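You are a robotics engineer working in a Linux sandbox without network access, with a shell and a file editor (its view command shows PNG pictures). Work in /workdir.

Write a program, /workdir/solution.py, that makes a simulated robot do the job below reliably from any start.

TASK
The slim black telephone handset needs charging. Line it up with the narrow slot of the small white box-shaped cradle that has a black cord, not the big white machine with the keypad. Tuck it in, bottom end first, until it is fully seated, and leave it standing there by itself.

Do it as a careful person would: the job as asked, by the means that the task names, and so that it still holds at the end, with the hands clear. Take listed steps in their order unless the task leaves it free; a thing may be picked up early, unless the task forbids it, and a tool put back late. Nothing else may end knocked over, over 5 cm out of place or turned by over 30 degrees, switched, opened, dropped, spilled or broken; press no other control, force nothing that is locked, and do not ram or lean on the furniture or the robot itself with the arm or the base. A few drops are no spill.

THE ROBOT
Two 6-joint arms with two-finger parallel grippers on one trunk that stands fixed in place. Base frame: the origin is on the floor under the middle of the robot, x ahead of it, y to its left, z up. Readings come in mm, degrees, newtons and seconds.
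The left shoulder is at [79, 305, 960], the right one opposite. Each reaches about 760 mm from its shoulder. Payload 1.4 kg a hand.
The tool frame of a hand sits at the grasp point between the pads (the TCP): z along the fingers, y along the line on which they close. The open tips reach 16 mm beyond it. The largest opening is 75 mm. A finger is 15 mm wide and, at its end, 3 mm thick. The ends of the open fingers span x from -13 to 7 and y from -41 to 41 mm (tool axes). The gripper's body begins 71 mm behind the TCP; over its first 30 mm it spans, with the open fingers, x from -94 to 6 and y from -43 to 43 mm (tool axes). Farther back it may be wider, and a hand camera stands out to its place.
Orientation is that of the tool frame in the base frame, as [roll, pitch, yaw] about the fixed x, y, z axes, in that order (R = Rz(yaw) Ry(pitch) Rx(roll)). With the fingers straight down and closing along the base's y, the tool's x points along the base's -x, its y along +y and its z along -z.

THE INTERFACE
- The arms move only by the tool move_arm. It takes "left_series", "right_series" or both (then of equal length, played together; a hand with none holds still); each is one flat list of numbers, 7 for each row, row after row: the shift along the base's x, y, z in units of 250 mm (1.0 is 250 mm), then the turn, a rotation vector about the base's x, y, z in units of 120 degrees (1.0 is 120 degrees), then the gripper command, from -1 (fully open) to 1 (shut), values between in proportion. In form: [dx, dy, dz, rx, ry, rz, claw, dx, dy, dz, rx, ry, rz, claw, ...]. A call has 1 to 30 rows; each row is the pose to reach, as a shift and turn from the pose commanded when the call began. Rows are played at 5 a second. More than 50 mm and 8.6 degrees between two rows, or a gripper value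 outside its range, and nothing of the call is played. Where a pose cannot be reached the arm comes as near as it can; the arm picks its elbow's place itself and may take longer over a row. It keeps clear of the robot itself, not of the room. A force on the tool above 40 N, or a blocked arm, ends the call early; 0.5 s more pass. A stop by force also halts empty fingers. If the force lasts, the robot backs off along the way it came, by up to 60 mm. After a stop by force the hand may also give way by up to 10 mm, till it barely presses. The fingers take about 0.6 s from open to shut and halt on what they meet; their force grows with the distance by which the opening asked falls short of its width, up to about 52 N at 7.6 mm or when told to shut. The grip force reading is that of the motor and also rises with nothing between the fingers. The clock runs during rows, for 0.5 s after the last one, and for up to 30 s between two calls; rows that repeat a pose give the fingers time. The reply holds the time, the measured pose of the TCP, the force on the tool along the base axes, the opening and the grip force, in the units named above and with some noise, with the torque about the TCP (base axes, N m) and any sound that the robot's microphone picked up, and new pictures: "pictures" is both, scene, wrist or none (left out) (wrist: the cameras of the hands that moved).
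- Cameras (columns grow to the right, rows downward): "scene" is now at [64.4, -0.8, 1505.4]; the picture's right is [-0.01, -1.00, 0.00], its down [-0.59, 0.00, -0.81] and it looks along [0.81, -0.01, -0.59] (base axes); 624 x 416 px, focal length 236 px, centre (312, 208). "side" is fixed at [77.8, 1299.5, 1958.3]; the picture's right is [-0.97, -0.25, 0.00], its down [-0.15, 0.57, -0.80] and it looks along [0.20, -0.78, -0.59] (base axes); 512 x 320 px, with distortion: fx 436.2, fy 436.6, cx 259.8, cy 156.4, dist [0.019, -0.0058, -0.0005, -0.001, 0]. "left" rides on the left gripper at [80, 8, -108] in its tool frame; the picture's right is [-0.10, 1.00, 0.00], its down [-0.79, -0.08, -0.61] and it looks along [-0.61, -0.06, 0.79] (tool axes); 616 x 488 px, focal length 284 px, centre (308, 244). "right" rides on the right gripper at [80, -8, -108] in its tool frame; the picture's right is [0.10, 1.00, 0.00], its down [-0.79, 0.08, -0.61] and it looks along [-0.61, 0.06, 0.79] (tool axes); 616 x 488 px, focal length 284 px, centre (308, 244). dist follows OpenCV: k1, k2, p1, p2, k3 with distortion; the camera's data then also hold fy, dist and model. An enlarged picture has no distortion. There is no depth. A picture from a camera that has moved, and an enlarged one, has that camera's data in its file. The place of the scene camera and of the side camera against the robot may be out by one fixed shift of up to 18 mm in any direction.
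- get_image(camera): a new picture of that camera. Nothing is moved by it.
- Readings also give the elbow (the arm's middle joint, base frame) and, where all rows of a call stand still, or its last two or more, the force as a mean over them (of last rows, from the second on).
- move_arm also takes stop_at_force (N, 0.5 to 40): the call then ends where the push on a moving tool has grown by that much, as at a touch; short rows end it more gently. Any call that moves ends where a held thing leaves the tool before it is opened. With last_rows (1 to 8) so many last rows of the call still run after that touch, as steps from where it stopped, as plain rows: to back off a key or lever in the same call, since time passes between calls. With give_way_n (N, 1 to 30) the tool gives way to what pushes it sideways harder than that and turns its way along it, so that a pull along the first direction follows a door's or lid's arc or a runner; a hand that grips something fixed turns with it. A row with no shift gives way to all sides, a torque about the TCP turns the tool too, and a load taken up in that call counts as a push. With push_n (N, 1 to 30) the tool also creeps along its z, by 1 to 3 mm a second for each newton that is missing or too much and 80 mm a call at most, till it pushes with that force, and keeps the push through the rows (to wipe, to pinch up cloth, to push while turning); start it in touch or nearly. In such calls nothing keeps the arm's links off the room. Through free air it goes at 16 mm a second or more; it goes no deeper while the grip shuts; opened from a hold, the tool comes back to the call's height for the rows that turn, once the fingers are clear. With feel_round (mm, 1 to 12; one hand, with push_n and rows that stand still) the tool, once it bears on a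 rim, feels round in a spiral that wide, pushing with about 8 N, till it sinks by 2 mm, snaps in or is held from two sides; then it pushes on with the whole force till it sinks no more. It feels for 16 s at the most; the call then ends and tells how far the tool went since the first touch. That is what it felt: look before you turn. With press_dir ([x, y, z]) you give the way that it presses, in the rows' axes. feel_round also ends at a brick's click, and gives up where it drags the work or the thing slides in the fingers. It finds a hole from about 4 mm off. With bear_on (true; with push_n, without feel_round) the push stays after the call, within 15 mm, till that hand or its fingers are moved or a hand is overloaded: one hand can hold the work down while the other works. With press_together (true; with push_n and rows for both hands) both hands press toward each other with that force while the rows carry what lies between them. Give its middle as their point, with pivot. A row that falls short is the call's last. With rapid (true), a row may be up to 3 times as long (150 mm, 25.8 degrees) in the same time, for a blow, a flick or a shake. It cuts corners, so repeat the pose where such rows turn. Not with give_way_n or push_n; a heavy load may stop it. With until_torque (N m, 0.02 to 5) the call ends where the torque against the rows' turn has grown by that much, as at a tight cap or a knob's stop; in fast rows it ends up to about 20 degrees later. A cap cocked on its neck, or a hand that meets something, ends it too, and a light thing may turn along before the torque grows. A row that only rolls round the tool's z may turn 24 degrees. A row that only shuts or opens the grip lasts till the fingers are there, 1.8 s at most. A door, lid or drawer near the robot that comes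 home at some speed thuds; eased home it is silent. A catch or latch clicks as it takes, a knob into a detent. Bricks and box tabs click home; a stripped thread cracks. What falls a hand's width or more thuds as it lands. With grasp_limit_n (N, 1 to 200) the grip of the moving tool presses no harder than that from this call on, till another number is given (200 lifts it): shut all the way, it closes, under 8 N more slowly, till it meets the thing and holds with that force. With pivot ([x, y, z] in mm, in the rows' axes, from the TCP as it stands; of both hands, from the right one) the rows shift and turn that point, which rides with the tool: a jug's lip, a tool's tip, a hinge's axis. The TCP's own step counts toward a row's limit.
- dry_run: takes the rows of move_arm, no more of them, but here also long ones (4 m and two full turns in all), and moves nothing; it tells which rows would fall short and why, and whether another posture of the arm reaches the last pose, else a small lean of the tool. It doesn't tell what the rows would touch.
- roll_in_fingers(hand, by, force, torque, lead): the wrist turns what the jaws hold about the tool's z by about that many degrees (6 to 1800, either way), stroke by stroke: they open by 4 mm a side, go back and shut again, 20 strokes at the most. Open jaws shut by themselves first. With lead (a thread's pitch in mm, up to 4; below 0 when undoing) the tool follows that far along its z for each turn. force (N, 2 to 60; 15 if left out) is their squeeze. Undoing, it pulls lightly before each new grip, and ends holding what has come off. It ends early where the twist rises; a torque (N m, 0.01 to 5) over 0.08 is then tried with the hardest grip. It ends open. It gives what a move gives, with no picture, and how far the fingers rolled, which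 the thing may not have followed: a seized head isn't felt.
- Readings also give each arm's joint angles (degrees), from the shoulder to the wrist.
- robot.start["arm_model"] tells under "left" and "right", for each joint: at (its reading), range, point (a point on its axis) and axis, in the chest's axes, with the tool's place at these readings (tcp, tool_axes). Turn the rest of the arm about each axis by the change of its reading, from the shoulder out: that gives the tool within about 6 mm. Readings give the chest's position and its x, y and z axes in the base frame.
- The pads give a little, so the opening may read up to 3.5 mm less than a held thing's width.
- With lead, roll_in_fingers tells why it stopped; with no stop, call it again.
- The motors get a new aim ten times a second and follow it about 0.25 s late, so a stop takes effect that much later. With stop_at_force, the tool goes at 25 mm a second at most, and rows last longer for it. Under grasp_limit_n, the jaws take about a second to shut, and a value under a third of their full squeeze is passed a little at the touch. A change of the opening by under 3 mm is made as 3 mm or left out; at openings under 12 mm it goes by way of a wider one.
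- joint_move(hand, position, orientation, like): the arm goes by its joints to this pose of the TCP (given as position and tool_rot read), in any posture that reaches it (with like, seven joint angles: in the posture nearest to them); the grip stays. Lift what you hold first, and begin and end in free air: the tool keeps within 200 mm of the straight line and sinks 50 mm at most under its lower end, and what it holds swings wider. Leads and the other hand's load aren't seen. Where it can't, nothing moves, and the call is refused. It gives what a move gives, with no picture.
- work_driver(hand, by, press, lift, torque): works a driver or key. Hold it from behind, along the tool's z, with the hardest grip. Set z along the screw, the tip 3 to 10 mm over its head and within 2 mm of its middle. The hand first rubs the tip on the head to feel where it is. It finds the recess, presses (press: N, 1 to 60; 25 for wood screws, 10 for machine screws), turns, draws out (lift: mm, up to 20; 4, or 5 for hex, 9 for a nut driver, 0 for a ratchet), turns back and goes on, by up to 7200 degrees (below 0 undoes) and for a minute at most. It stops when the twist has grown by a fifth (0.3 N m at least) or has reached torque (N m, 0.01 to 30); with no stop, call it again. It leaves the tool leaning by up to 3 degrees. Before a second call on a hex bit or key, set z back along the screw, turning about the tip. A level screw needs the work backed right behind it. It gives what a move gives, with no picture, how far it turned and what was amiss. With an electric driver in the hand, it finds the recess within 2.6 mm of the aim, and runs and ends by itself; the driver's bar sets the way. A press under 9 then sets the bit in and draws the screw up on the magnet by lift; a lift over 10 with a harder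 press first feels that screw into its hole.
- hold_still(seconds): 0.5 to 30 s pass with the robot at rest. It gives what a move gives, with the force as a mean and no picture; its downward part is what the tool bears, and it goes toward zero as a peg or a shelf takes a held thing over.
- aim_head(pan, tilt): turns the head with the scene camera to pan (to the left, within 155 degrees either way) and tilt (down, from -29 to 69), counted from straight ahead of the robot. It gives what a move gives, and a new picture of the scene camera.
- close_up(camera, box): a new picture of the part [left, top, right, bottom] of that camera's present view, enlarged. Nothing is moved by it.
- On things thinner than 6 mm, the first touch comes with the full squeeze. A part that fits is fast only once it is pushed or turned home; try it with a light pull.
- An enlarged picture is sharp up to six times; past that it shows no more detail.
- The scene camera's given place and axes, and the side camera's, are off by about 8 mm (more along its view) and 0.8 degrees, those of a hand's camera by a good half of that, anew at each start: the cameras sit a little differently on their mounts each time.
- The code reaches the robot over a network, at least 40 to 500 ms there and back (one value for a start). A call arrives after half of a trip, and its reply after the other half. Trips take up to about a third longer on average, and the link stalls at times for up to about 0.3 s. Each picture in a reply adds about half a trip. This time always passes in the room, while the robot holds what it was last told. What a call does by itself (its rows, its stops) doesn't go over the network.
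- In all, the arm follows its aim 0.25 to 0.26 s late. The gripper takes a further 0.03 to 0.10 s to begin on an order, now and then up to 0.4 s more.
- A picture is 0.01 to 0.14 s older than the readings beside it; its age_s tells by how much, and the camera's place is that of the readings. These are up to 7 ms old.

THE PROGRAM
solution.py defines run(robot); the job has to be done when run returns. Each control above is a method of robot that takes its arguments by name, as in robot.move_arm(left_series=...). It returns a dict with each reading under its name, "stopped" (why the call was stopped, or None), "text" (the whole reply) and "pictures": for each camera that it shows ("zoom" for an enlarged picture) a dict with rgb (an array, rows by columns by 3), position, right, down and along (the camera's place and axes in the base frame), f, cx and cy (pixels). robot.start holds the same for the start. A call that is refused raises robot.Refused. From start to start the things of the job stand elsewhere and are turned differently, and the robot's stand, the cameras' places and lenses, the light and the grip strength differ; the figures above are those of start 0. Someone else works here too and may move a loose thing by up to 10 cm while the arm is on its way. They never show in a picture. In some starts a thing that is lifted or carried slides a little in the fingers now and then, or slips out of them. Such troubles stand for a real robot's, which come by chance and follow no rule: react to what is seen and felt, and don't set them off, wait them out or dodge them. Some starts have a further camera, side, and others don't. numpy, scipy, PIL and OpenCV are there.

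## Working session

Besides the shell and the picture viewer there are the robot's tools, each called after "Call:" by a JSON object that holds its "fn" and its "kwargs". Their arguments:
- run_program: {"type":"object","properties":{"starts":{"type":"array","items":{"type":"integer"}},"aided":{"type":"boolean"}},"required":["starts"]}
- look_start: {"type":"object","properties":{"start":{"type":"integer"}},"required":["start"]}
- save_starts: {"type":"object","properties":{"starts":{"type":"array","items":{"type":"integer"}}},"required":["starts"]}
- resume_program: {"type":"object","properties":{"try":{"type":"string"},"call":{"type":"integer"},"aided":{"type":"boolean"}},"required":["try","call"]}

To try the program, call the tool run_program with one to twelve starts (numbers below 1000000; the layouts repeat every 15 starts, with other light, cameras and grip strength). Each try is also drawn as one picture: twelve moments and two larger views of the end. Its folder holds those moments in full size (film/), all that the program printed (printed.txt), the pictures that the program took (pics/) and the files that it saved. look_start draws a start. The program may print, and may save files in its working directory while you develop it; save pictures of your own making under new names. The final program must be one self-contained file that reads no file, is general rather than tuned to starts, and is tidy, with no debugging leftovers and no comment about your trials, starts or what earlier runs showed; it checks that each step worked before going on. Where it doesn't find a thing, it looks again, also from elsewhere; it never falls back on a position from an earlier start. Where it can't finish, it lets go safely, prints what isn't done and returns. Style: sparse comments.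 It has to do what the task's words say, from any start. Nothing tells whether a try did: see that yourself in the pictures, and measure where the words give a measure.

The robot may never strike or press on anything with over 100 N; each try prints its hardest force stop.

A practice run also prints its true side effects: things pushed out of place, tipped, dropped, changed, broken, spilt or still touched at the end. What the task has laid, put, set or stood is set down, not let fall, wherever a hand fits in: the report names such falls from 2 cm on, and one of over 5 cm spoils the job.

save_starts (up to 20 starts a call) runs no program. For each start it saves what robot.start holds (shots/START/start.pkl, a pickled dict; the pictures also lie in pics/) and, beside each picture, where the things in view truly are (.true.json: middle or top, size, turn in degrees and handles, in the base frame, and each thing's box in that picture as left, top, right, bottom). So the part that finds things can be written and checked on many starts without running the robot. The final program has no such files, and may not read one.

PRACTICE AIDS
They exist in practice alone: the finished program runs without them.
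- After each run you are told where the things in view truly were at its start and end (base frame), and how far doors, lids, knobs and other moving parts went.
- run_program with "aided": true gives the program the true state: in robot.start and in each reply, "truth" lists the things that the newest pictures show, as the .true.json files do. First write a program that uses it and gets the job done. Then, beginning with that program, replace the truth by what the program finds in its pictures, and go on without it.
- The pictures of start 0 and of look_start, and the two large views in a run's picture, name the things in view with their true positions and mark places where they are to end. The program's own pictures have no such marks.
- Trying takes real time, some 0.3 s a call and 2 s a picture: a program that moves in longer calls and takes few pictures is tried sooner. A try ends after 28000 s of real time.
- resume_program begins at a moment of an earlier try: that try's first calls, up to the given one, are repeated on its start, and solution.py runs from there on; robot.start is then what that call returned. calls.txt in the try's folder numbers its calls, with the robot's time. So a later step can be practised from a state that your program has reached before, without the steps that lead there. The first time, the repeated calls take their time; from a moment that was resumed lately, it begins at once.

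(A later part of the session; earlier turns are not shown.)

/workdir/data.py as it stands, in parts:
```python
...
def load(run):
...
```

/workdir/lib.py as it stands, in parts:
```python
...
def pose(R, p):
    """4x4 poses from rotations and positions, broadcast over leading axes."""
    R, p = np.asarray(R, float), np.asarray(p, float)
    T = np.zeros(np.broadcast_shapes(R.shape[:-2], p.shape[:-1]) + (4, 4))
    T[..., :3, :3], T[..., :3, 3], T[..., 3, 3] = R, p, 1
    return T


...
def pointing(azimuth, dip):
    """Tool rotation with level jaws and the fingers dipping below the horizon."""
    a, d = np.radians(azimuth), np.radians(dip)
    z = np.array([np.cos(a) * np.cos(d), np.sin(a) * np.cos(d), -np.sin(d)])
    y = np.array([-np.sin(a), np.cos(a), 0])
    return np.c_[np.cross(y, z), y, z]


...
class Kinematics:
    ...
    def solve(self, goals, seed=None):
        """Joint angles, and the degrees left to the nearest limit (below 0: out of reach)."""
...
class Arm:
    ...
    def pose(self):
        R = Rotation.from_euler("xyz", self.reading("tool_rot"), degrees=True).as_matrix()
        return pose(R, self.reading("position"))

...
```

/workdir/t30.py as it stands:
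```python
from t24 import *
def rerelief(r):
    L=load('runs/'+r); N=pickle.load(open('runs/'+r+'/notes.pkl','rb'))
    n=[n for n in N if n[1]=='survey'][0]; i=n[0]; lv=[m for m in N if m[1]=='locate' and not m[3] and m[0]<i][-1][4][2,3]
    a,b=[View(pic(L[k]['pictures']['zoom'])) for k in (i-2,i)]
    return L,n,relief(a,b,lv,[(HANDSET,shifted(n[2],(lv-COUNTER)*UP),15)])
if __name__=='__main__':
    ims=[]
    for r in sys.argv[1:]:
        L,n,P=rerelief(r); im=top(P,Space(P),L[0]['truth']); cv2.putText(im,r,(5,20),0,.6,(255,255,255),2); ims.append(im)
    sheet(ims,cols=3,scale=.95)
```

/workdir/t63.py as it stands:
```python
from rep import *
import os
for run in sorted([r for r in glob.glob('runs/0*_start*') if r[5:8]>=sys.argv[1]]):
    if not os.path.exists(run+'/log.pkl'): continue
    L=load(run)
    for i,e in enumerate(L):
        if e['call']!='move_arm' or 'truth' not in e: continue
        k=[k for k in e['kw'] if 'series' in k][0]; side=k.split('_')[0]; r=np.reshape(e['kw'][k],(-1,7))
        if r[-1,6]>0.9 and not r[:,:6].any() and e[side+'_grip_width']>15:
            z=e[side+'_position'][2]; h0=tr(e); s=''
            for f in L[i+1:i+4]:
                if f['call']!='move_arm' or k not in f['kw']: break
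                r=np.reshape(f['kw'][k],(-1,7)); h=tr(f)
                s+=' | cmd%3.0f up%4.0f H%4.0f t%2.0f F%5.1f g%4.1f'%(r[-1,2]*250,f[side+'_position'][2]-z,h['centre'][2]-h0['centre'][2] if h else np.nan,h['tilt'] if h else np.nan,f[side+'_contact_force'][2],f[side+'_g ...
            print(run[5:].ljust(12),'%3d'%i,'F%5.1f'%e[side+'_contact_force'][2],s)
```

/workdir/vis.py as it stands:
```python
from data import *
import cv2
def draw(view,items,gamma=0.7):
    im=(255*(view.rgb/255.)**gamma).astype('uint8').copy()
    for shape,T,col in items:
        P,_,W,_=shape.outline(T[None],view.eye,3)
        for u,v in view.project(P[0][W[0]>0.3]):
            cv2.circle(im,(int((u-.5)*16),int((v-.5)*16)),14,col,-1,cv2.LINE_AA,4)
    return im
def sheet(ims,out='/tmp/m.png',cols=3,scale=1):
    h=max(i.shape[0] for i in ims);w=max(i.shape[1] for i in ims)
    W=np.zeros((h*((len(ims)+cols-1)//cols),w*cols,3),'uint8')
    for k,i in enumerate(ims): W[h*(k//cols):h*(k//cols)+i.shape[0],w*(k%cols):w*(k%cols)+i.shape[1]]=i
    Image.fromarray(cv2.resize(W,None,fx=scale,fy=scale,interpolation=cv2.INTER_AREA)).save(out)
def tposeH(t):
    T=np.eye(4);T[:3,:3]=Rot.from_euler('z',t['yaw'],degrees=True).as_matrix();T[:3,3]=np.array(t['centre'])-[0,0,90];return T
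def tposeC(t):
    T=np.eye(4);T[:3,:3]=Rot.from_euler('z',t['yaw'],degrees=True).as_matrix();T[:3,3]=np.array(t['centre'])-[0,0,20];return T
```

View /workdir/runs/027_start407/film.png

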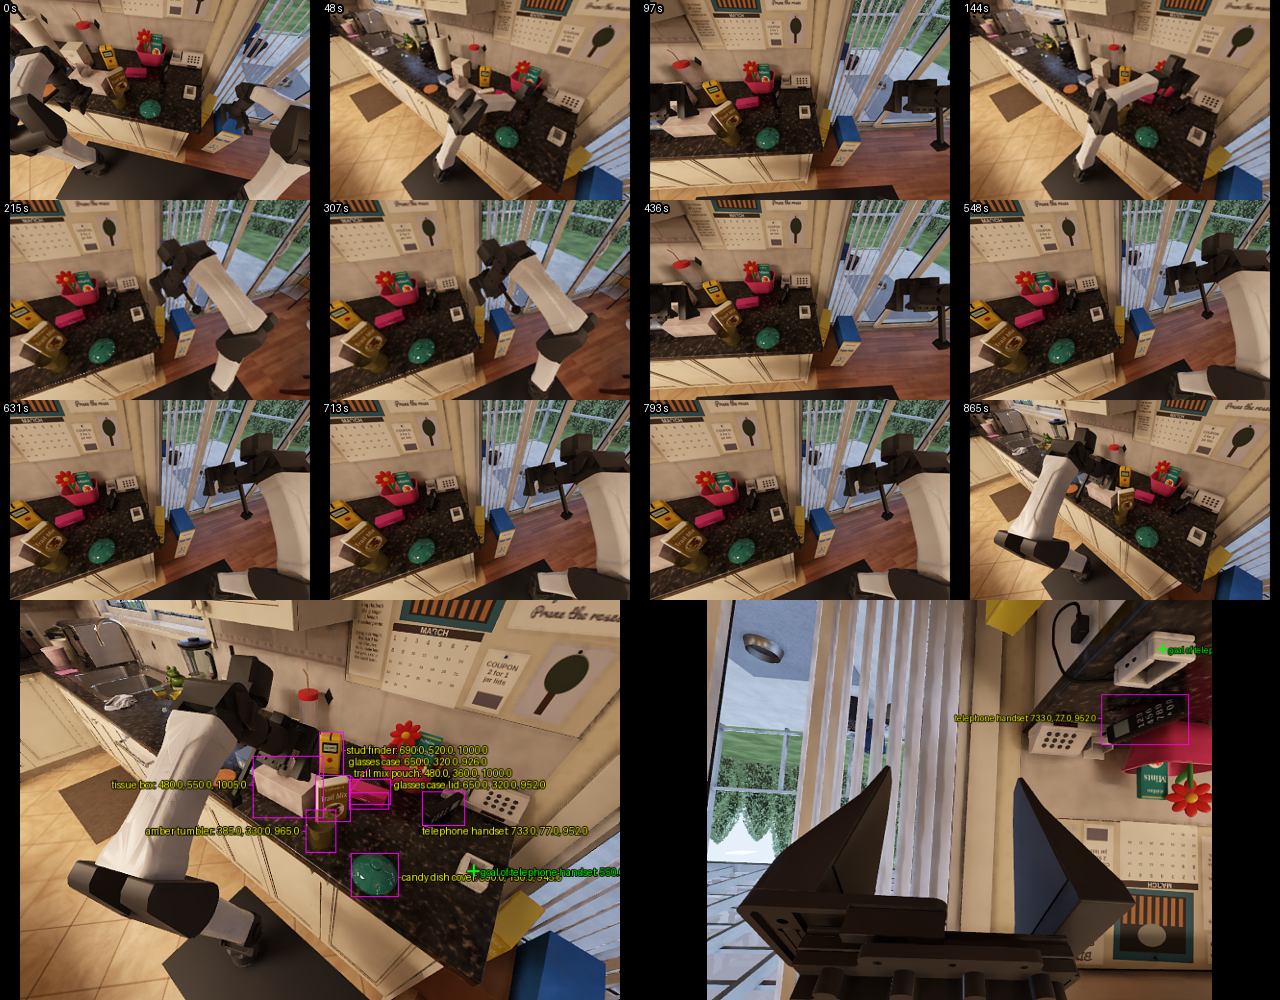

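View /workdir/runs/027_start411/film.png

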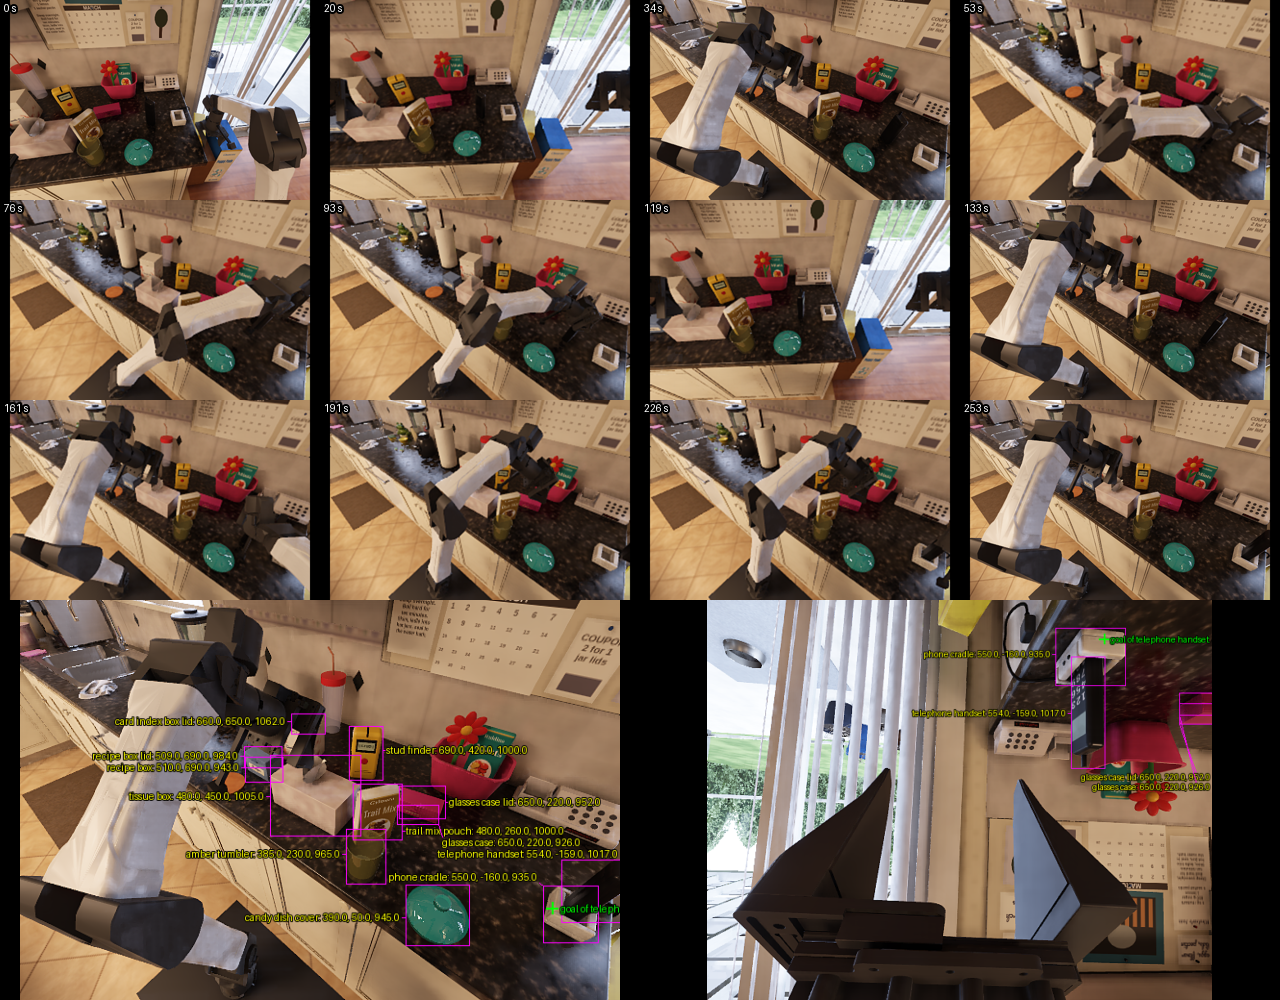

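```bash
cd /workdir && cut -c1-170 runs/027_start407/calls.txt | sed -n 1,75p
```

```text
1 2.7 s move_arm
2 4.1 s move_arm
3 6.0 s move_arm
4 9.0 s move_arm
5 10.5 s move_arm
6 11.9 s aim_head
7 12.3 s close_up
8 12.6 s close_up
9 17.8 s close_up
10 21.8 s close_up
11 23.7 s aim_head
12 24.1 s close_up
13 25.9 s aim_head
14 26.2 s close_up
15 29.8 s move_arm
16 31.9 s move_arm
17 32.1 s get_image
18 36.2 s move_arm
19 36.5 s get_image
20 40.6 s move_arm
21 40.8 s get_image
22 44.4 s move_arm
23 44.6 s get_image
24 48.4 s move_arm
25 48.6 s get_image
26 57.1 s move_arm
27 59.2 s move_arm
28 60.7 s move_arm
29 61.0 s get_image
30 62.9 s move_arm
31 64.2 s move_arm
32 65.5 s move_arm
33 66.9 s move_arm
34 68.2 s move_arm
35 69.6 s move_arm
36 71.0 s move_arm
37 72.3 s move_arm
38 74.9 s move_arm
39 77.2 s move_arm
40 78.8 s move_arm
41 81.7 s move_arm
42 83.4 s aim_head
43 83.8 s close_up
44 84.2 s close_up
45 90.1 s close_up
46 94.9 s close_up
47 97.1 s aim_head
48 97.4 s close_up
49 99.2 s aim_head
50 99.6 s close_up
51 103.1 s move_arm
52 105.3 s move_arm
53 105.5 s get_image
54 109.7 s move_arm
55 111.1 s move_arm
56 111.3 s get_image
57 115.6 s move_arm
58 115.8 s get_image
59 120.3 s move_arm
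60 120.6 s get_image
61 125.5 s move_arm
62 125.8 s get_image
63 134.5 s move_arm
64 136.1 s move_arm
65 137.4 s move_arm
66 137.6 s get_image
67 141.1 s move_arm
68 143.8 s move_arm
69 146.0 s move_arm
70 148.3 s move_arm
71 150.0 s move_arm
72 152.9 s move_arm
73 154.6 s aim_head
74 155.0 s close_up
75 155.3 s close_up
```

```bash
cd /workdir && cat t64.py | head -60; python3 t64.py 2>&1 | tail -30; cat show.py | head -40
```

```text
from rep import *
import os
ims=[]
for run in sorted(glob.glob('runs/0*_start*')):
    if not os.path.exists(run+'/log.pkl'): continue
    try: L=load(run)
    except Exception as e: continue
    ly=[(i,tr(e)) for i,e in enumerate(L) if tr(e) and tr(e)['tilt']>45]
    if not ly: continue
    i0,h=ly[-1]; print(run,ly[0][0],h, [tr(e) for e in L if tr(e)][0]['centre'])
    for i,_ in ly:
        if L[i]['call']=='close_up' and L[i]['kw']['camera']=='scene':
            v=View(pic(L[i]['pictures']['zoom'])); uv=v.project(np.array(h['centre']))
            if (uv>90).all() and (uv<v.size-90).all():
                im=(255*(v.rgb/255.)**.55).astype('uint8'); u,w=uv.astype(int)
                im=cv2.resize(np.pad(im,((150,150),(150,150),(0,0)))[w+50:w+250,u+25:u+275],None,fx=2,fy=2); cv2.putText(im,run[5:],(2,20),0,.7,(255,255,0),2); ims.append(im); break
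sheet(ims,cols=3,scale=1)
m=L[0]
import pickle
S=pickle.load(open(glob.glob('shots/*/start.pkl')[0],'rb')); print(S['arm_model']['right']['range'])
runs/006_start13 33 {'name': 'telephone handset', 'centre': [454.0, -159.0, 962.0], 'size': [50.0, 28.0, 180.0], 'yaw': 0.0, 'tilt': 109, 'foot_top_z': [909.0, 1015.0]} [582.0, 76.0, 1005.0]
runs/006_start7 34 {'name': 'telephone handset', 'centre': [454.0, -35.0, 946.0], 'size': [50.0, 28.0, 180.0], 'yaw': 176.0, 'tilt': 88, 'foot_top_z': [918.0, 974.0]} [534.0, 158.0, 1005.0]
runs/010_start45 20 {'name': 'telephone handset', 'centre': [652.0, -78.0, 929.0], 'size': [50.0, 28.0, 180.0], 'yaw': -149.0, 'tilt': 90, 'foot_top_z': [915.0, 943.0]} [527.0, -73.0, 1005.0]
runs/014_start67 79 {'name': 'telephone handset', 'centre': [624.0, 229.0, 961.0], 'size': [50.0, 28.0, 180.0], 'yaw': 126.0, 'tilt': 70, 'foot_top_z': [915.0, 1007.0]} [534.0, 158.0, 1005.0]
runs/014_start71 26 {'name': 'telephone handset', 'centre': [569.0, 279.0, 929.0], 'size': [50.0, 28.0, 180.0], 'yaw': 167.0, 'tilt': 90, 'foot_top_z': [915.0, 943.0]} [593.0, 154.0, 1005.0]
runs/017_start56 26 {'name': 'telephone handset', 'centre': [596.0, 311.0, 929.0], 'size': [50.0, 28.0, 180.0], 'yaw': 173.0, 'tilt': 90, 'foot_top_z': [915.0, 943.0]} [593.0, 154.0, 1005.0]
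runs/017_start67 23 {'name': 'telephone handset', 'centre': [588.0, 294.0, 929.0], 'size': [50.0, 28.0, 180.0], 'yaw': 177.0, 'tilt': 90, 'foot_top_z': [915.0, 943.0]} [534.0, 158.0, 1005.0]
runs/018_start56 66 {'name': 'telephone handset', 'centre': [650.0, -63.0, 940.0], 'size': [50.0, 28.0, 180.0], 'yaw': -131.0, 'tilt': 90, 'foot_top_z': [915.0, 965.0]} [593.0, 154.0, 1005.0]
runs/026_start52 30 {'name': 'telephone handset', 'centre': [570.0, 242.0, 929.0], 'size': [50.0, 28.0, 180.0], 'yaw': 165.0, 'tilt': 90, 'foot_top_z': [915.0, 943.0]} [534.0, 158.0, 1005.0]
[[-148.0, 173.0], [-88.0, 118.0], [0.0, 0.0], [2.0, 175.0], [-88.0, 88.0], [2.0, 178.0], [-118.0, 118.0]]
import sys,glob
from vis import *
run=sys.argv[1]; a,b=int(sys.argv[2]),int(sys.argv[3]); kind=sys.argv[4] if len(sys.argv)>4 else ''
ims=[]
for f in sorted(glob.glob(run+'/pics/*.png')):
    n=f.split('/')[-1]; k=int(n.split('_')[0])
    if a<=k<=b and kind in n:
        im=(255*(np.array(Image.open(f).convert('RGB'))/255.)**.7).astype('uint8').copy(); cv2.putText(im,n[:-4],(5,30),0,1,(255,255,0),2); ims.append(im)
print(len(ims)); cols=4 if len(ims)<=12 else 5
sheet(ims[:20],cols=cols,scale=.62 if cols==4 else .5)
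```

```bash
cd /workdir && for d in runs/0*_start*; do s=$(grep -c "slipped out" $d/printed.txt 2>/dev/null); t=$(grep -c "slid down" $d/printed.txt 2>/dev/null); n=$(grep -c "Not done" $d/printed.txt 2>/dev/null); if [ "$s$t$n" != "000" ]; then echo "$d out=$s slid=$t notdone=$n"; fi; done; ls runs | sed 's/_start.*//' | uniq -c | tr '\n' ';'; echo; python3 t65.py 2>&1 | tail -40
```

```text
runs/010_start45 out=1 slid=0 notdone=1
runs/010_start52 out=1 slid=0 notdone=1
runs/011_start45 out=1 slid=0 notdone=0
runs/011_start51 out=1 slid=0 notdone=0
runs/011_start56 out=2 slid=0 notdone=1
runs/012_start56 out=1 slid=0 notdone=1
runs/014_start56 out=2 slid=0 notdone=0
runs/014_start67 out=1 slid=0 notdone=1
runs/014_start71 out=1 slid=0 notdone=1
runs/015_start107 out=1 slid=0 notdone=0
runs/016_start203 out=1 slid=0 notdone=0
runs/016_start208 out=1 slid=0 notdone=1
runs/017_start203 out=1 slid=0 notdone=0
runs/017_start45 out=0 slid=1 notdone=0
runs/017_start56 out=1 slid=0 notdone=1
runs/017_start67 out=1 slid=0 notdone=1
runs/017_start71 out=1 slid=0 notdone=0
runs/018_start103 out=0 slid=1 notdone=0
runs/018_start52 out=1 slid=0 notdone=0
runs/018_start56 out=1 slid=0 notdone=1
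runs/020_start107 out=0 slid=0 notdone=1
runs/022_start311 out=1 slid=0 notdone=1
runs/024_start103 out=0 slid=1 notdone=0
runs/024_start302 out=0 slid=1 notdone=0
runs/024_start306 out=0 slid=1 notdone=0
runs/024_start56 out=0 slid=1 notdone=0
runs/025_start45 out=0 slid=4 notdone=0
runs/026_start311 out=1 slid=0 notdone=0
runs/026_start45 out=1 slid=0 notdone=0
runs/026_start51 out=0 slid=1 notdone=0
runs/026_start52 out=1 slid=0 notdone=1
runs/026_start56 out=0 slid=1 notdone=0
runs/027_start407 out=1 slid=1 notdone=1
      2 002;      1 003;      6 004;      1 005;      8 006;      3 007;      4 008;      2 009;      6 010;      8 011;      6 012;      4 013;      6 014;     12 015;     12 016;     10 017;     10 018;      8 019;      7 020;      3 021;     12 022;      2 023;      8 024;      6 025;      8 026;     12 027;
010_start45  L 0 r dip 30 zTCP 122 w 28 calls  2 up before  66 H  35 up  97 fwd hand -14 fwd H  85 tilt 90
010_start52  L 7 r dip -0 zTCP 138 w 28 calls  1 up before   0 H   0 up  71 fwd hand -11 fwd H   3 tilt 0
011_start45  L 0 r dip 30 zTCP 136 w 28 calls  1 up before   0 H   0 up  82 fwd hand -16 fwd H  -9 tilt 0
011_start51  L 6 r dip 35 zTCP 161 w 28 calls  1 up before   0 H   0 up  69 fwd hand -11 fwd H   2 tilt 0
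011_start56  L11 l dip  5 zTCP 136 w 28 calls  1 up before   0 H   0 up  70 fwd hand -14 fwd H -10 tilt 0
011_start56  L11 l dip  5 zTCP 129 w 28 calls 51 up before  78 H  39 up  86 fwd hand  51 fwd H 105 tilt 24
012_start56  L11 l dip  5 zTCP 140 w 28 calls  1 up before   0 H   0 up  80 fwd hand  -1 fwd H  13 tilt 0
014_start56  L11 r dip  6 zTCP 133 w 50 calls  1 up before   0 H   0 up  77 fwd hand   1 fwd H  11 tilt 0
014_start56  L11 l dip 29 zTCP 126 w 28 calls  1 up before   0 H   0 up  76 fwd hand  -4 fwd H   7 tilt 0
014_start67  L 7 l dip -0 zTCP 149 w 50 calls  1 up before   0 H   0 up  82 fwd hand  -0 fwd H  85 tilt 70
014_start71  L11 r dip -0 zTCP 139 w 50 calls  1 up before   0 H   0 up  80 fwd hand   0 fwd H  77 tilt 90
015_start107 L 2 l dip 12 zTCP 142 w 28 calls  1 up before   0 H   0 up  60 fwd hand   2 fwd H  -9 tilt 0
017_start203 L 8 l dip 11 zTCP 116 w 28 calls  1 up before   0 H   1 up  82 fwd hand  -3 fwd H -15 tilt 0
017_start56  L11 r dip  6 zTCP 125 w 50 calls  2 up before  65 H  64 up 107 fwd hand   2 fwd H 120 tilt 90
017_start67  L 7 r dip  0 zTCP 153 w 28 calls  1 up before   0 H   0 up  83 fwd hand  -0 fwd H 139 tilt 90
017_start71  L11 l dip -1 zTCP 139 w 28 calls  1 up before   0 H   0 up  73 fwd hand   0 fwd H -11 tilt 0
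018_start52  L 7 r dip -6 zTCP 129 w 28 calls  1 up before   0 H   0 up  84 fwd hand  -2 fwd H  -4 tilt 0
018_start56  L11 l dip  6 zTCP 144 w 28 calls  2 up before  63 H  62 up 101 fwd hand   4 fwd H 142 tilt 90
026_start311 L11 r dip -0 zTCP 119 w 51 calls  2 up before   3 H   1 up  56 fwd hand   2 fwd H  -2 tilt 0
026_start45  L 0 r dip 11 zTCP 126 w 28 calls  3 up before  38 H  22 up 103 fwd hand   6 fwd H  12 tilt 0
026_start52  L 7 r dip  6 zTCP 121 w 28 calls  3 up before  39 H   1 up 115 fwd hand   1 fwd H  91 tilt 90
```

```bash
cd /workdir && python3 t64.py >/dev/null 2>&1; cat rep.py | head -80; cat build.sh; cat t44.py | head -50
```

```text
import sys
from vis import *
from lib import *
import lib
from data import pose as dpose
np.set_printoptions(suppress=True,precision=1,linewidth=200)
def fmt(x):
    if isinstance(x,np.ndarray) and x.shape==(4,4):
        R=x[:3,:3]; y=heading(R[:,0]); w=rotvec(R@yawed(-y)[:3,:3])
        return '<%.1f %.1f %.1f y%.0f t%.1f,%.1f>'%(*x[:3,3],y,w[0],w[1])
    if isinstance(x,(float,np.floating)): return '%.2f'%x
    if isinstance(x,(list,tuple)): return '['+' '.join(fmt(v) for v in x)+']'
    return str(x)
def truth(L,i):
    h=c=None
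    for e in L[i::-1]:
        h=h or tr(e); c=c or tr(e,'phone cradle')
        if h and c: return h,c
    return h,c
def report(run,moves=False,a=0,b=9999,skip=()):
    skip=('relief',) if moves else ('move','relief','cradle_view')
    L=load(run); N=pickle.load(open(run+'/notes.pkl','rb'))
    for i,e in enumerate(L):
        if not a<=i<=b: continue
        if moves and e['call']=='move_arm':
            k=[k for k in e['kw'] if 'series' in k][0]; side=k.split('_')[0]; r=np.reshape(e['kw'][k],(-1,7))
            print(f"  {i} t{e['clock']:.0f} {side[0]} d{r[-1,:3]*250} w{r[-1,3:6]*120} n{len(r)} -> {np.array(e[side+'_position'])} g{e[side+'_grip_width']} {e['stopped'] or ''}")
        for n in N:
            if n[0]==i and n[1] not in skip:
                h,c=truth(L,i); s=''
                if h and n[1] in('survey','refit','hold'): s=f" TRUE H{h['centre']} y{h['yaw']}"+(f" C{c['centre']} y{c['yaw']}" if n[1]=='survey' else '')
                if h and n[1]=='measure':
                    rel=at(inv(tposeC(c)),np.array(h['centre'])); s=f" TRUE t{h['tilt']} y{h['yaw']-c['yaw']} err{at(n[2],[0,0,90])-rel}"
                print(i,' '.join(fmt(x) for x in n[1:]),s)
    print('end clock',[e['clock'] for e in L if 'clock' in e][-1])
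def pics(run,idx,cols=4,scale=.75):
    L=load(run); ims=[]
    for i in idx:
        for p in L[i]['pictures'].values():
            im=(255*(pic(p)['rgb']/255.)**.7).astype('uint8').copy(); cv2.putText(im,str(i),(5,25),0,.9,(255,255,0),2); ims.append(im)
    sheet(ims,cols=cols,scale=scale)
def overlay(run,idx,cols=4,scale=1,crop=None):
    L=load(run); N=pickle.load(open(run+'/notes.pkl','rb')); ims=[]
    for i in idx:
        p=list(L[i]['pictures'].values())[0]; v=View(pic(p)); items=[]
        for n in N:
            if n[0]==i:
                if n[1] in('refit','hold'): items.append((HANDSET,n[2]))
                if n[1]=='locate': items.append((HANDSET if n[3] else CRADLE,n[4]))
                if n[1]=='cradle_view': items.append((CRADLE,n[3]))
        im=(255*(v.rgb/255.)**.65).astype('uint8').copy()
        for S,T in items:
            P,_,W,_=S.outline(T[None],v.eye,3)
            for u,w in v.project(P[0][S.seen(v,T,(),3)&(W[0]>.3)]): cv2.circle(im,(int((u-.5)*16),int((w-.5)*16)),14,(0,255,0),-1,cv2.LINE_AA,4)
        if crop: im=im[crop[1]:crop[3],crop[0]:crop[2]].copy()
        cv2.putText(im,str(i),(5,25),0,.9,(255,255,0),2); ims.append(im)
    sheet(ims,cols=cols,scale=scale)
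if __name__=='__main__':
    A=sys.argv; report(A[1],len(A)>2 and A[2]=='m',*map(int,A[3:5]))
#!/bin/sh
cd /workdir
cat src/*.py > lib.py; echo 'def note(*a): pass' >> lib.py
if [ "$1" = final ]; then cat src/*.py | grep -v "^ *note(" > solution.py; else cat src/*.py devlog.py > solution.py; fi
python3 -m py_compile solution.py && wc -l solution.py
from t30 import *
out=[]
lib.note=lambda *a: out.append(a)
for r in sys.argv[1:]:
    L,n,P=rerelief(r)
    class R: start=L[0]
    job=Job(R); job.handset,job.cradle=n[2],n[3]; job.space=Space(np.r_[P,apply(n[3],CRADLE_TOP)]); print(r,int(r.split('start')[1])%15,end='')
    for step in range(3):
        try: half=job.plan()
        except Setback: print(' none',end=''); break
        a=out[-1]; w='T' if abs(job.grip[1,1])>.5 else 'W'
        print(f" | {job.hand.side[0]}{w} dip{np.degrees(np.arcsin(-job.grip[2,2])):.0f} h{job.grip[2,3]:.0f} sk{job.skew} t{a[6]:.0f},{a[7]:.0f}",end='')
        if half is None: break
        job.handset=half; print(' ->',half[:2,3].round(),end='')
    print()
```

View /tmp/m.png

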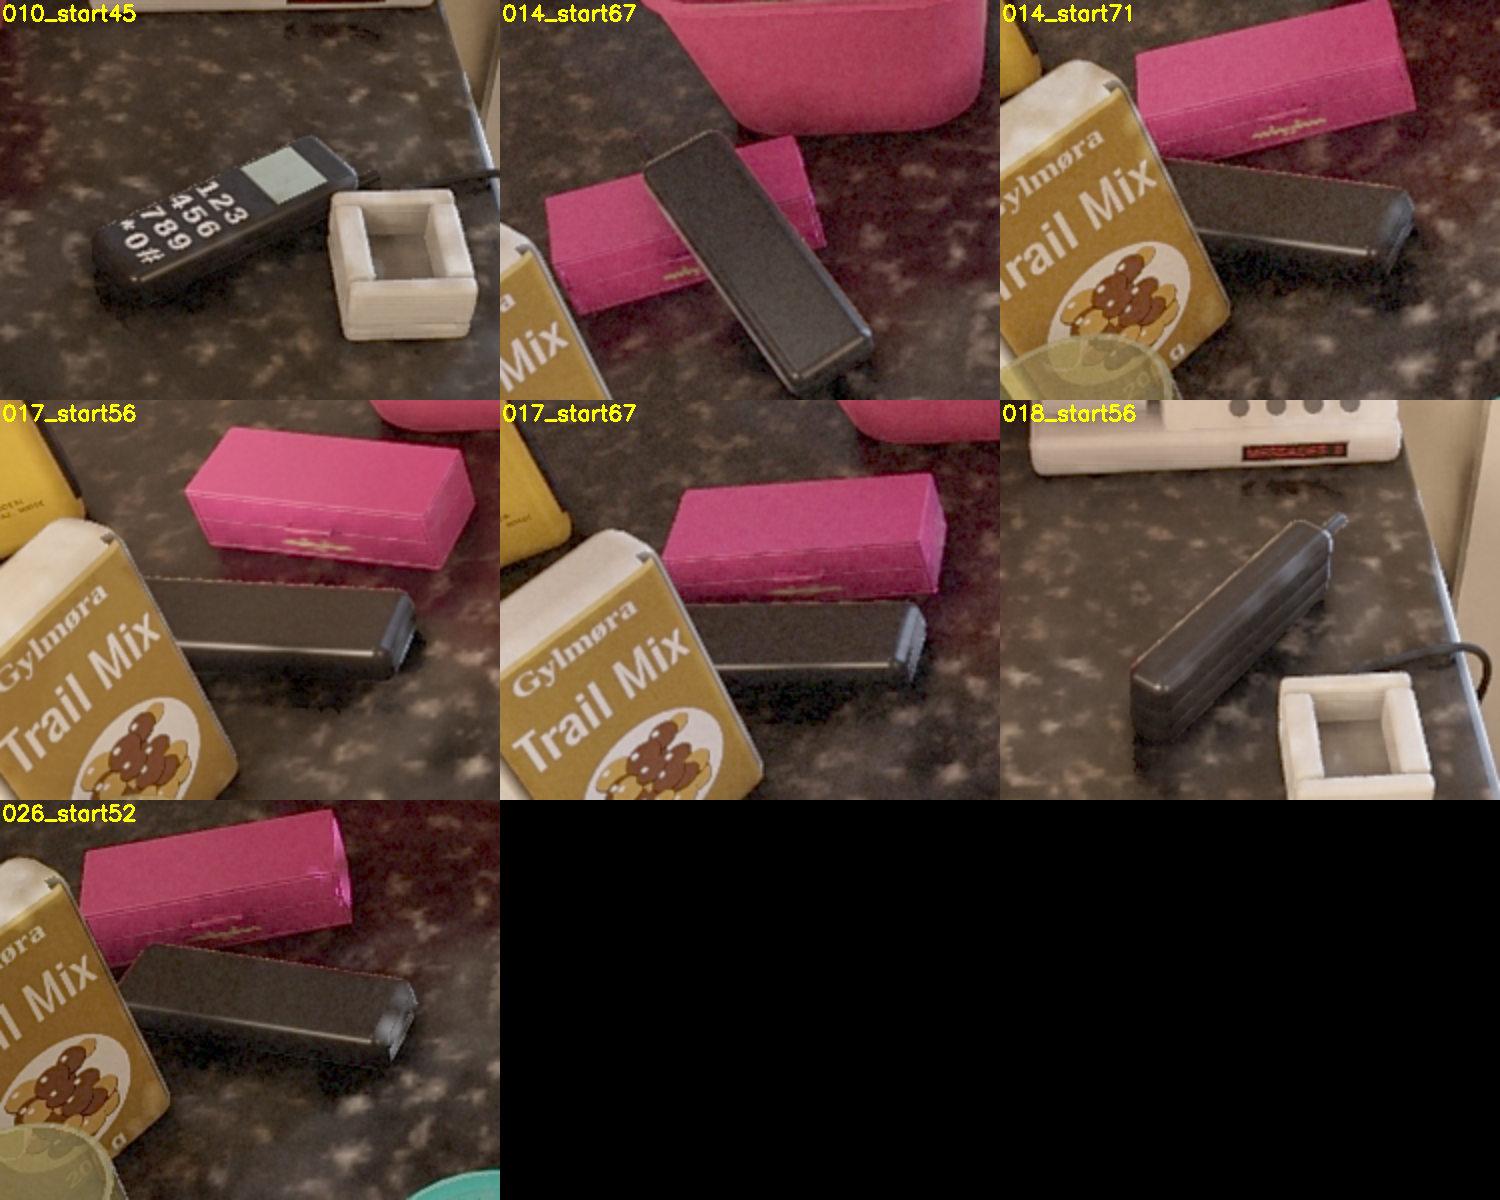

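```bash
cd /workdir && python3 - <<'E'
from PIL import Image
ims=[Image.open(f'runs/{r}/film.png').crop((0,600,640,1000)) for r in ('016_start208','022_start311','010_start52','011_start56')]
W=Image.new('RGB',(1280,800))
for i,im in enumerate(ims): W.paste(im,((i%2)*640,(i//2)*400))
W.save('/tmp/e.png')
E
cat vis.py; cat devlog.py; cat data.py | head -30; cat t30.py | head -30
```

```text
from data import *
import cv2
def draw(view,items,gamma=0.7):
    im=(255*(view.rgb/255.)**gamma).astype('uint8').copy()
    for shape,T,col in items:
        P,_,W,_=shape.outline(T[None],view.eye,3)
        for u,v in view.project(P[0][W[0]>0.3]):
            cv2.circle(im,(int((u-.5)*16),int((v-.5)*16)),14,col,-1,cv2.LINE_AA,4)
    return im
def sheet(ims,out='/tmp/m.png',cols=3,scale=1):
    h=max(i.shape[0] for i in ims);w=max(i.shape[1] for i in ims)
    W=np.zeros((h*((len(ims)+cols-1)//cols),w*cols,3),'uint8')
    for k,i in enumerate(ims): W[h*(k//cols):h*(k//cols)+i.shape[0],w*(k%cols):w*(k%cols)+i.shape[1]]=i
    Image.fromarray(cv2.resize(W,None,fx=scale,fy=scale,interpolation=cv2.INTER_AREA)).save(out)
def tposeH(t):
    T=np.eye(4);T[:3,:3]=Rot.from_euler('z',t['yaw'],degrees=True).as_matrix();T[:3,3]=np.array(t['centre'])-[0,0,90];return T
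def tposeC(t):
    T=np.eye(4);T[:3,:3]=Rot.from_euler('z',t['yaw'],degrees=True).as_matrix();T[:3,3]=np.array(t['centre'])-[0,0,20];return T

import pickle as _pk, traceback as _tb, time as _tm
_LOG=[]; _NOTES=[]
def note(*a):
    _NOTES.append((len(_LOG)-1,)+tuple(x.copy() if isinstance(x,np.ndarray) else x for x in a))
class _Spy:
    def __init__(s,robot):
        s._r=robot; s.Refused=robot.Refused; s.start=robot.start; s._note('start',{},robot.start)
    def _note(s,name,kw,r):
        e={k:v for k,v in r.items() if k!='pictures'}
        e['call']=name; e['kw']=kw
        e['pictures']={c:{k:v for k,v in p.items() if k!='rgb'} for c,p in r.get('pictures',{}).items()}
        _LOG.append(e)
    def __getattr__(s,name):
        f=getattr(s._r,name)
        def g(**kw):
            r=f(**kw); s._note(name,kw,r); return r
        return g
_run=run
def run(robot):
    del _LOG[:],_NOTES[:]
    spy=_Spy(robot)
    try: _run(spy)
    finally:
        _pk.dump(_LOG,open('log.pkl','wb')); _pk.dump(_NOTES,open('notes.pkl','wb'))
import pickle,glob,os,re,numpy as np
from PIL import Image
from scipy.spatial.transform import Rotation as Rot
def load(run):
    log=pickle.load(open(f'{run}/log.pkl','rb'))
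    files={}
    for f in sorted(glob.glob(f'{run}/pics/*.png')):
        m=re.match(r'(\d+)_(\w+)\.png',os.path.basename(f))
        files.setdefault(m.group(2),[]).append(f)
    for e in log:
        for c,p in e['pictures'].items():
            p['file']=files[c].pop(0) if files.get(c) else None
    return log
def pic(p):
    p=dict(p); p['rgb']=np.asarray(Image.open(p['file']).convert('RGB')); return p
def tr(e,n='telephone handset'):
    for t in e.get('truth',[]):
        if t['name']==n: return t
def pose(e,side): return np.array(e[side+'_position']),Rot.from_euler('xyz',e[side+'_tool_rot'],degrees=True).as_matrix()
from t24 import *
def rerelief(r):
    L=load('runs/'+r); N=pickle.load(open('runs/'+r+'/notes.pkl','rb'))
    n=[n for n in N if n[1]=='survey'][0]; i=n[0]; lv=[m for m in N if m[1]=='locate' and not m[3] and m[0]<i][-1][4][2,3]
    a,b=[View(pic(L[k]['pictures']['zoom'])) for k in (i-2,i)]
    return L,n,relief(a,b,lv,[(HANDSET,shifted(n[2],(lv-COUNTER)*UP),15)])
if __name__=='__main__':
    ims=[]
    for r in sys.argv[1:]:
        L,n,P=rerelief(r); im=top(P,Space(P),L[0]['truth']); cv2.putText(im,r,(5,20),0,.6,(255,255,255),2); ims.append(im)
    sheet(ims,cols=3,scale=.95)
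```

View /tmp/e.png

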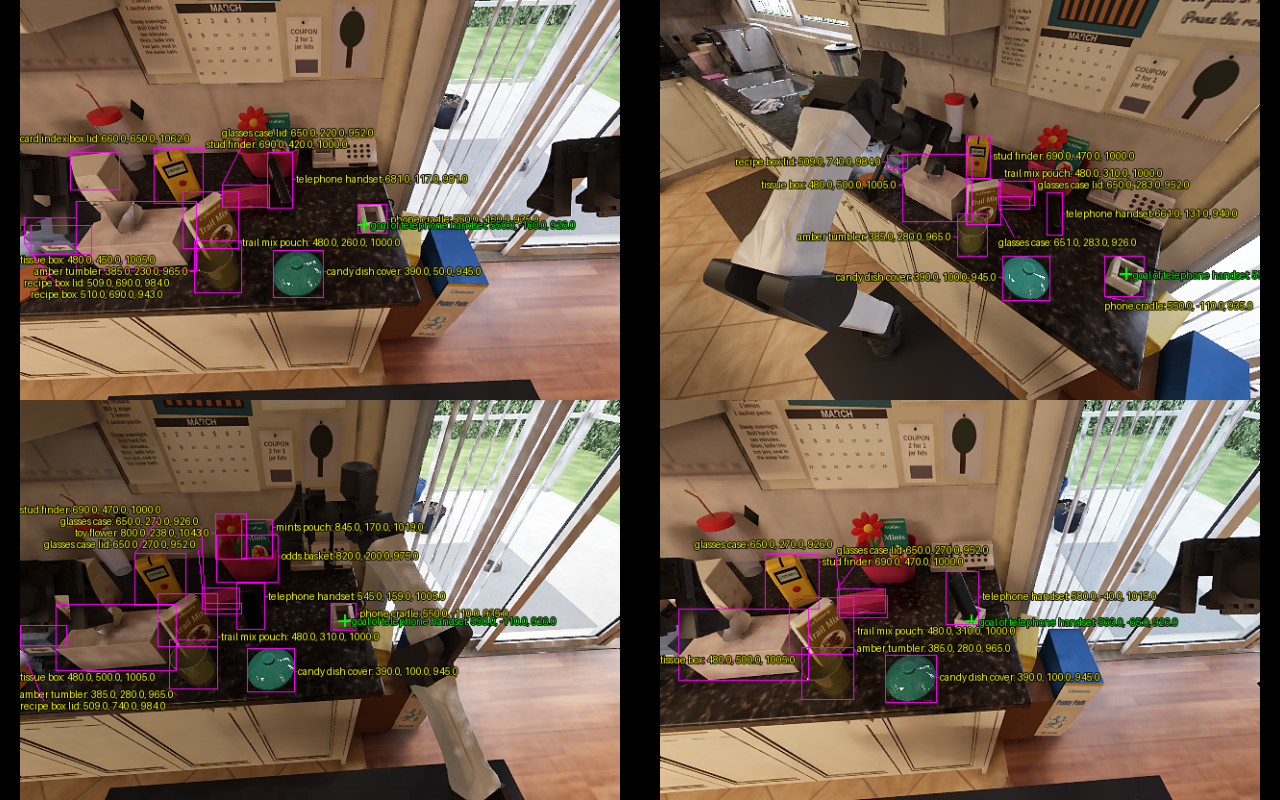

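```bash
cd /workdir && cat > t70.py <<'E'
from rep import *
S=pickle.load(open(glob.glob('shots/*/start.pkl')[0],'rb'))
for side in ('left','right'):
  K=Kinematics(S,side)
  for z in (937,1040,1100,1150):
    print(side,'z',z)
    for y in (-100,50,150,280):
        row=[]
        for dip in (50,60,70,80,90,100):
            xs=np.arange(350,860,10.)
            az=np.degrees(np.arctan2(y-(305 if side=='left' else -305),600-79))
            T=pose(pointing(az,dip),np.c_[xs,np.full(len(xs),y),np.full(len(xs),z)])
            r=K.solve(T)[1]
            row.append('%4d'%(xs[r>2].max() if (r>2).any() else 0))
        print('   y',y,' '.join(row))
E
python3 t70.py; cat t24.py | head -30; cat inject.py | head -40
```

```text
left z 937
   y -100  530  460  400    0    0    0
   y 50  620  570  520  460  380    0
   y 150  660  610  560  510  440  350
   y 280  670  630  580  530  470  390
left z 1040
   y -100  450  370    0    0    0    0
   y 50  560  500  430    0    0    0
   y 150  600  540  480  360    0    0
   y 280  620  570  500  390    0    0
left z 1100
   y -100  370    0    0    0    0    0
   y 50  510  430    0    0    0    0
   y 150  550  480    0    0    0    0
   y 280  570  510    0    0    0    0
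left z 1150
   y -100    0    0    0    0    0    0
   y 50  440    0    0    0    0    0
   y 150  490    0    0    0    0    0
   y 280  520    0    0    0    0    0
right z 937
   y -100  640  590  540  490  420    0
   y 50  570  510  450  380    0    0
   y 150  480  410    0    0    0    0
   y 280    0    0    0    0    0    0
right z 1040
   y -100  580  530  460    0    0    0
   y 50  500  430    0    0    0    0
   y 150  390    0    0    0    0    0
   y 280    0    0    0    0    0    0
right z 1100
   y -100  530  460    0    0    0    0
   y 50  430    0    0    0    0    0
   y 150    0    0    0    0    0    0
   y 280    0    0    0    0    0    0
right z 1150
   y -100  470    0    0    0    0    0
   y 50    0    0    0    0    0    0
   y 150    0    0    0    0    0    0
   y 280    0    0    0    0    0    0
from rep import *
import time
def top(P,S,truth=(),marks=()):
    im=np.zeros((330,520,3),'uint8'); Q=P[np.argsort(P[:,2])]; Q=Q[Q[:,2]>COUNTER-15]
    i=((900-Q[:,0])/2).astype(int); j=((600-Q[:,1])/2).astype(int); ok=(i>=0)&(i<330)&(j>=0)&(j<520)
    im[i[ok],j[ok]]=cv2.applyColorMap(np.clip((Q[ok,2]-COUNTER)*1.1+25,0,255).astype('uint8')[:,None],cv2.COLORMAP_TURBO)[:,0,::-1]
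    f=lambda p:(int((600-p[1])/2),int((900-p[0])/2))
    for t in truth:
        if t.get('centre',[0,0,0])[2]>915: cv2.circle(im,f(t['centre']),3,(255,255,255),-1)
    for p in S.corner[:2]+30*np.argwhere(S.room[::3,::3]>50)+5: cv2.circle(im,f(p),2,(0,0,0),-1)
    for p in marks: cv2.circle(im,f(p),max(1,int(p[3]/2)),(255,0,255),1)
    return im
if __name__=='__main__':
    ims=[]; lib.note=lambda *a: print(' '.join(fmt(x) for x in a))
    for r in ('013_start56','013_start52','013_start45','013_start2'):
        L=load('runs/'+r); a,b=[View(pic(L[i]['pictures']['zoom'])) for i in (2,6)]
        class R: start=L[0]
        job=Job(R); job.handset=tposeH(tr(L[0])); job.cradle=tposeC(tr(L[0],'phone cradle'))
        t=time.time(); P=relief(a,b,905,[(HANDSET,shifted(job.handset,-10*UP),18)]); job.space=Space(P); t1=time.time(); job.plan(); print(t1-t,time.time()-t1)
        ims.append(top(P,job.space,L[0]['truth'],job.hand.skeleton(job.grasp_pose()[None])[0]))
    sheet(ims,cols=2,scale=1.3)

_CASE=[0]
_survey,_search=Job.survey,Job.search
def _case(job):
    return job.__dict__.setdefault('case', _CASE[0])
def survey(self):
    _survey(self)
    k=_case(self); n=self.__dict__['n']=self.__dict__.get('n',0)+1
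    if n==1:
        if k==0: self.handset=shifted(self.handset,(-10,-65,0))
        if k==1: self.handset=shifted(self.handset,(22,18,0))
        if k==2: self.cradle=shifted(self.cradle,(-50,85,0))
        if k==3: self.cradle=shifted(self.cradle,(-30,-40,0))@yawed(25)
def search(self,camera):
    h,c=_search(self,camera); k=_case(self)
    if k==4 and camera is self.head: h=None
    return h,c
Job.survey,Job.search=survey,search
_run2=run
def _twice(robot):
    _run0(robot)
    if _CASE[0]==5:
        robot.start=dict(robot.start,**{k:v for k,v in robot.hold_still(seconds=0.5).items()})
        _run0(robot)
_run0=_run; _run=_twice
def run(robot):
    import numpy as np
    c=[t for t in robot.start['truth'] if t['name']=='telephone handset'][0]
    _CASE[0]=CASES[int(round(c['centre'][0])),int(round(c['centre'][1]))]
    print('case',_CASE[0]); _run2(robot)
```

```bash
cd /workdir && grep -n "note(" src/*.py | cut -c1-190; ls runs/016_start208/pics | sed -n 1,60p | tr '\n' ' '; cat runs/016_start208/pics/$(ls runs/016_start208/pics | grep json | sed -n 8p); python3 - <<'E'
import pickle,glob,json
f=sorted(glob.glob('/workdir/shots/*/pics/*scene*.true.json'))[0]
for t in json.load(open(f)): print(t)
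E
```

```text
src/d_arm.py:73:        note('move', self.side, (self.pose - tools[-1])[:3, 3] - (goal - tools[-1])[:3, 3], norm(tools[-1][:3, 3] - goal[:3, 3]), self.joints, self.play * 10)
src/e_eyes.py:38:                note('locate', self.name, shape is HANDSET, T, shape.support(view, T, blockers), shape.tint(view, T, blockers))
src/e_space.py:108:        note('plan', arm, places[place], GRIPS[grip, 2, 3], (handset @ GRIPS)[grip, :3, 2], SKEWS[skewed[arm, :, grip].argmin()], take[arm, 0, grip] - HANDLING[grip], ther
src/f_job.py:67:        note('relief', points.astype('float16'))
src/f_job.py:70:        note('survey', self.handset, self.cradle)
src/f_job.py:90:        note('refit', T, HANDSET.support(view, T, palm), HANDSET.tint(view, T, palm))
src/f_job.py:98:        note('aim', self.handset)
src/f_job.py:140:        note('slide', slide, hidden.sum())
src/f_job.py:180:        note('stations', options[first], options[second], room[first], room[second], apart[second])
src/f_job.py:211:            note('cradle_view', camera.name, T, CRADLE.support(view, T, blockers))
src/f_job.py:238:        note('measure', T, guess, support)
src/f_job.py:263:        note('convey', height, clear)
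src/f_job.py:299:            note('depth', inv(self.cradle) @ self.held())
src/f_job.py:375:            note('setback', str(setback))
000_left.json 000_left.png 000_right.json 000_right.png 000_scene.json 000_scene.png 000_side.json 000_side.png 007_scene.json 007_scene.png 008_zoom.json 008_zoom.png 009_zoom.json 009_zoom.png 010_zoom.json 010_zoom.png 011_zoom.json 011_zoom.png 013_scene.json 013_scene.png 014_zoom.json 014_zoom.png 015_scene.json 015_scene.png 016_zoom.json 016_zoom.png 020_right.json 020_right.png 022_right.json 022_right.png 025_right.json 025_right.png 027_right.json 027_right.png 032_right.json 032_right.png 040_scene.json 040_scene.png 041_zoom.json 041_zoom.png 042_zoom.json 042_zoom.png 043_zoom.json 043_zoom.png 044_zoom.json 044_zoom.png 045_zoom.json 045_zoom.png 047_zoom.json 047_zoom.png 048_zoom.json 048_zoom.png 050_zoom.json 050_zoom.png 051_zoom.json 051_zoom.png 055_right.json 055_right.png 056_zoom.json 056_zoom.png {"position": [56.5, -5.5, 1490.9], "right": [-0.0533, -0.9986, 0.0], "down": [-0.6927, 0.037, -0.7203], "along": [0.7193, -0.0384, -0.6937], "f": 1274.7, "cx": 470.4, "cy": 232.0, "age_s": 0.053}time_s
things
```

```bash
cd /workdir && ls runs/027_start407/pics | grep png | sed -n 8,40p | tr '\n' ' '; python3 - <<'E'
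import glob,json,numpy as np,cv2
from vis import *
fs=[f for f in sorted(glob.glob('runs/027_start407/pics/*left.png')) if 20<=int(f.split('/')[-1][:3])<=70]
ims=[]
for f in fs:
    j=json.load(open(f[:-3]+'json')); print(f[-12:],j['position'],j['along'])
    im=(255*(np.array(Image.open(f).convert('RGB'))/255.)**.6).astype('uint8').copy(); cv2.putText(im,f[-12:-4],(5,30),0,1,(255,255,0),2); ims.append(im)
sheet(ims,cols=4,scale=.62)
E
python3 t63.py 2>&1 | tail -50
```

```text
010_zoom.png 012_zoom.png 013_scene.png 014_zoom.png 015_scene.png 016_zoom.png 020_left.png 022_left.png 025_left.png 027_left.png 030_left.png 035_left.png 052_scene.png 053_zoom.png 054_zoom.png 055_zoom.png 057_zoom.png 058_scene.png 059_zoom.png 060_scene.png 061_zoom.png 065_left.png 069_left.png 071_left.png 074_left.png 076_left.png 081_left.png 090_scene.png 091_zoom.png 092_zoom.png 093_zoom.png 094_zoom.png 095_zoom.png 020_left.png [395.4, 207.2, 1057.2] [0.8532, -0.399, 0.336]
022_left.png [452.6, 185.3, 1046.4] [0.852, -0.3951, 0.3435]
025_left.png [471.5, 175.7, 1017.0] [0.8549, -0.3986, 0.332]
027_left.png [493.3, 168.8, 992.8] [0.8544, -0.3988, 0.3334]
030_left.png [503.6, 164.6, 981.6] [0.8556, -0.3943, 0.3354]
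035_left.png [507.5, 162.0, 1030.4] [0.8528, -0.3969, 0.3393]
065_left.png [398.2, 209.7, 1051.5] [0.8541, -0.4061, 0.325]
069_left.png [454.9, 188.1, 1046.2] [0.8499, -0.4017, 0.341]
Traceback (most recent call last):
  File "/workdir/t63.py", line 3, in <module>
    for run in sorted([r for r in glob.glob('runs/0*_start*') if r[5:8]>=sys.argv[1]]):
                                                                         ~~~~~~~~^^^
IndexError: list index out of range
```

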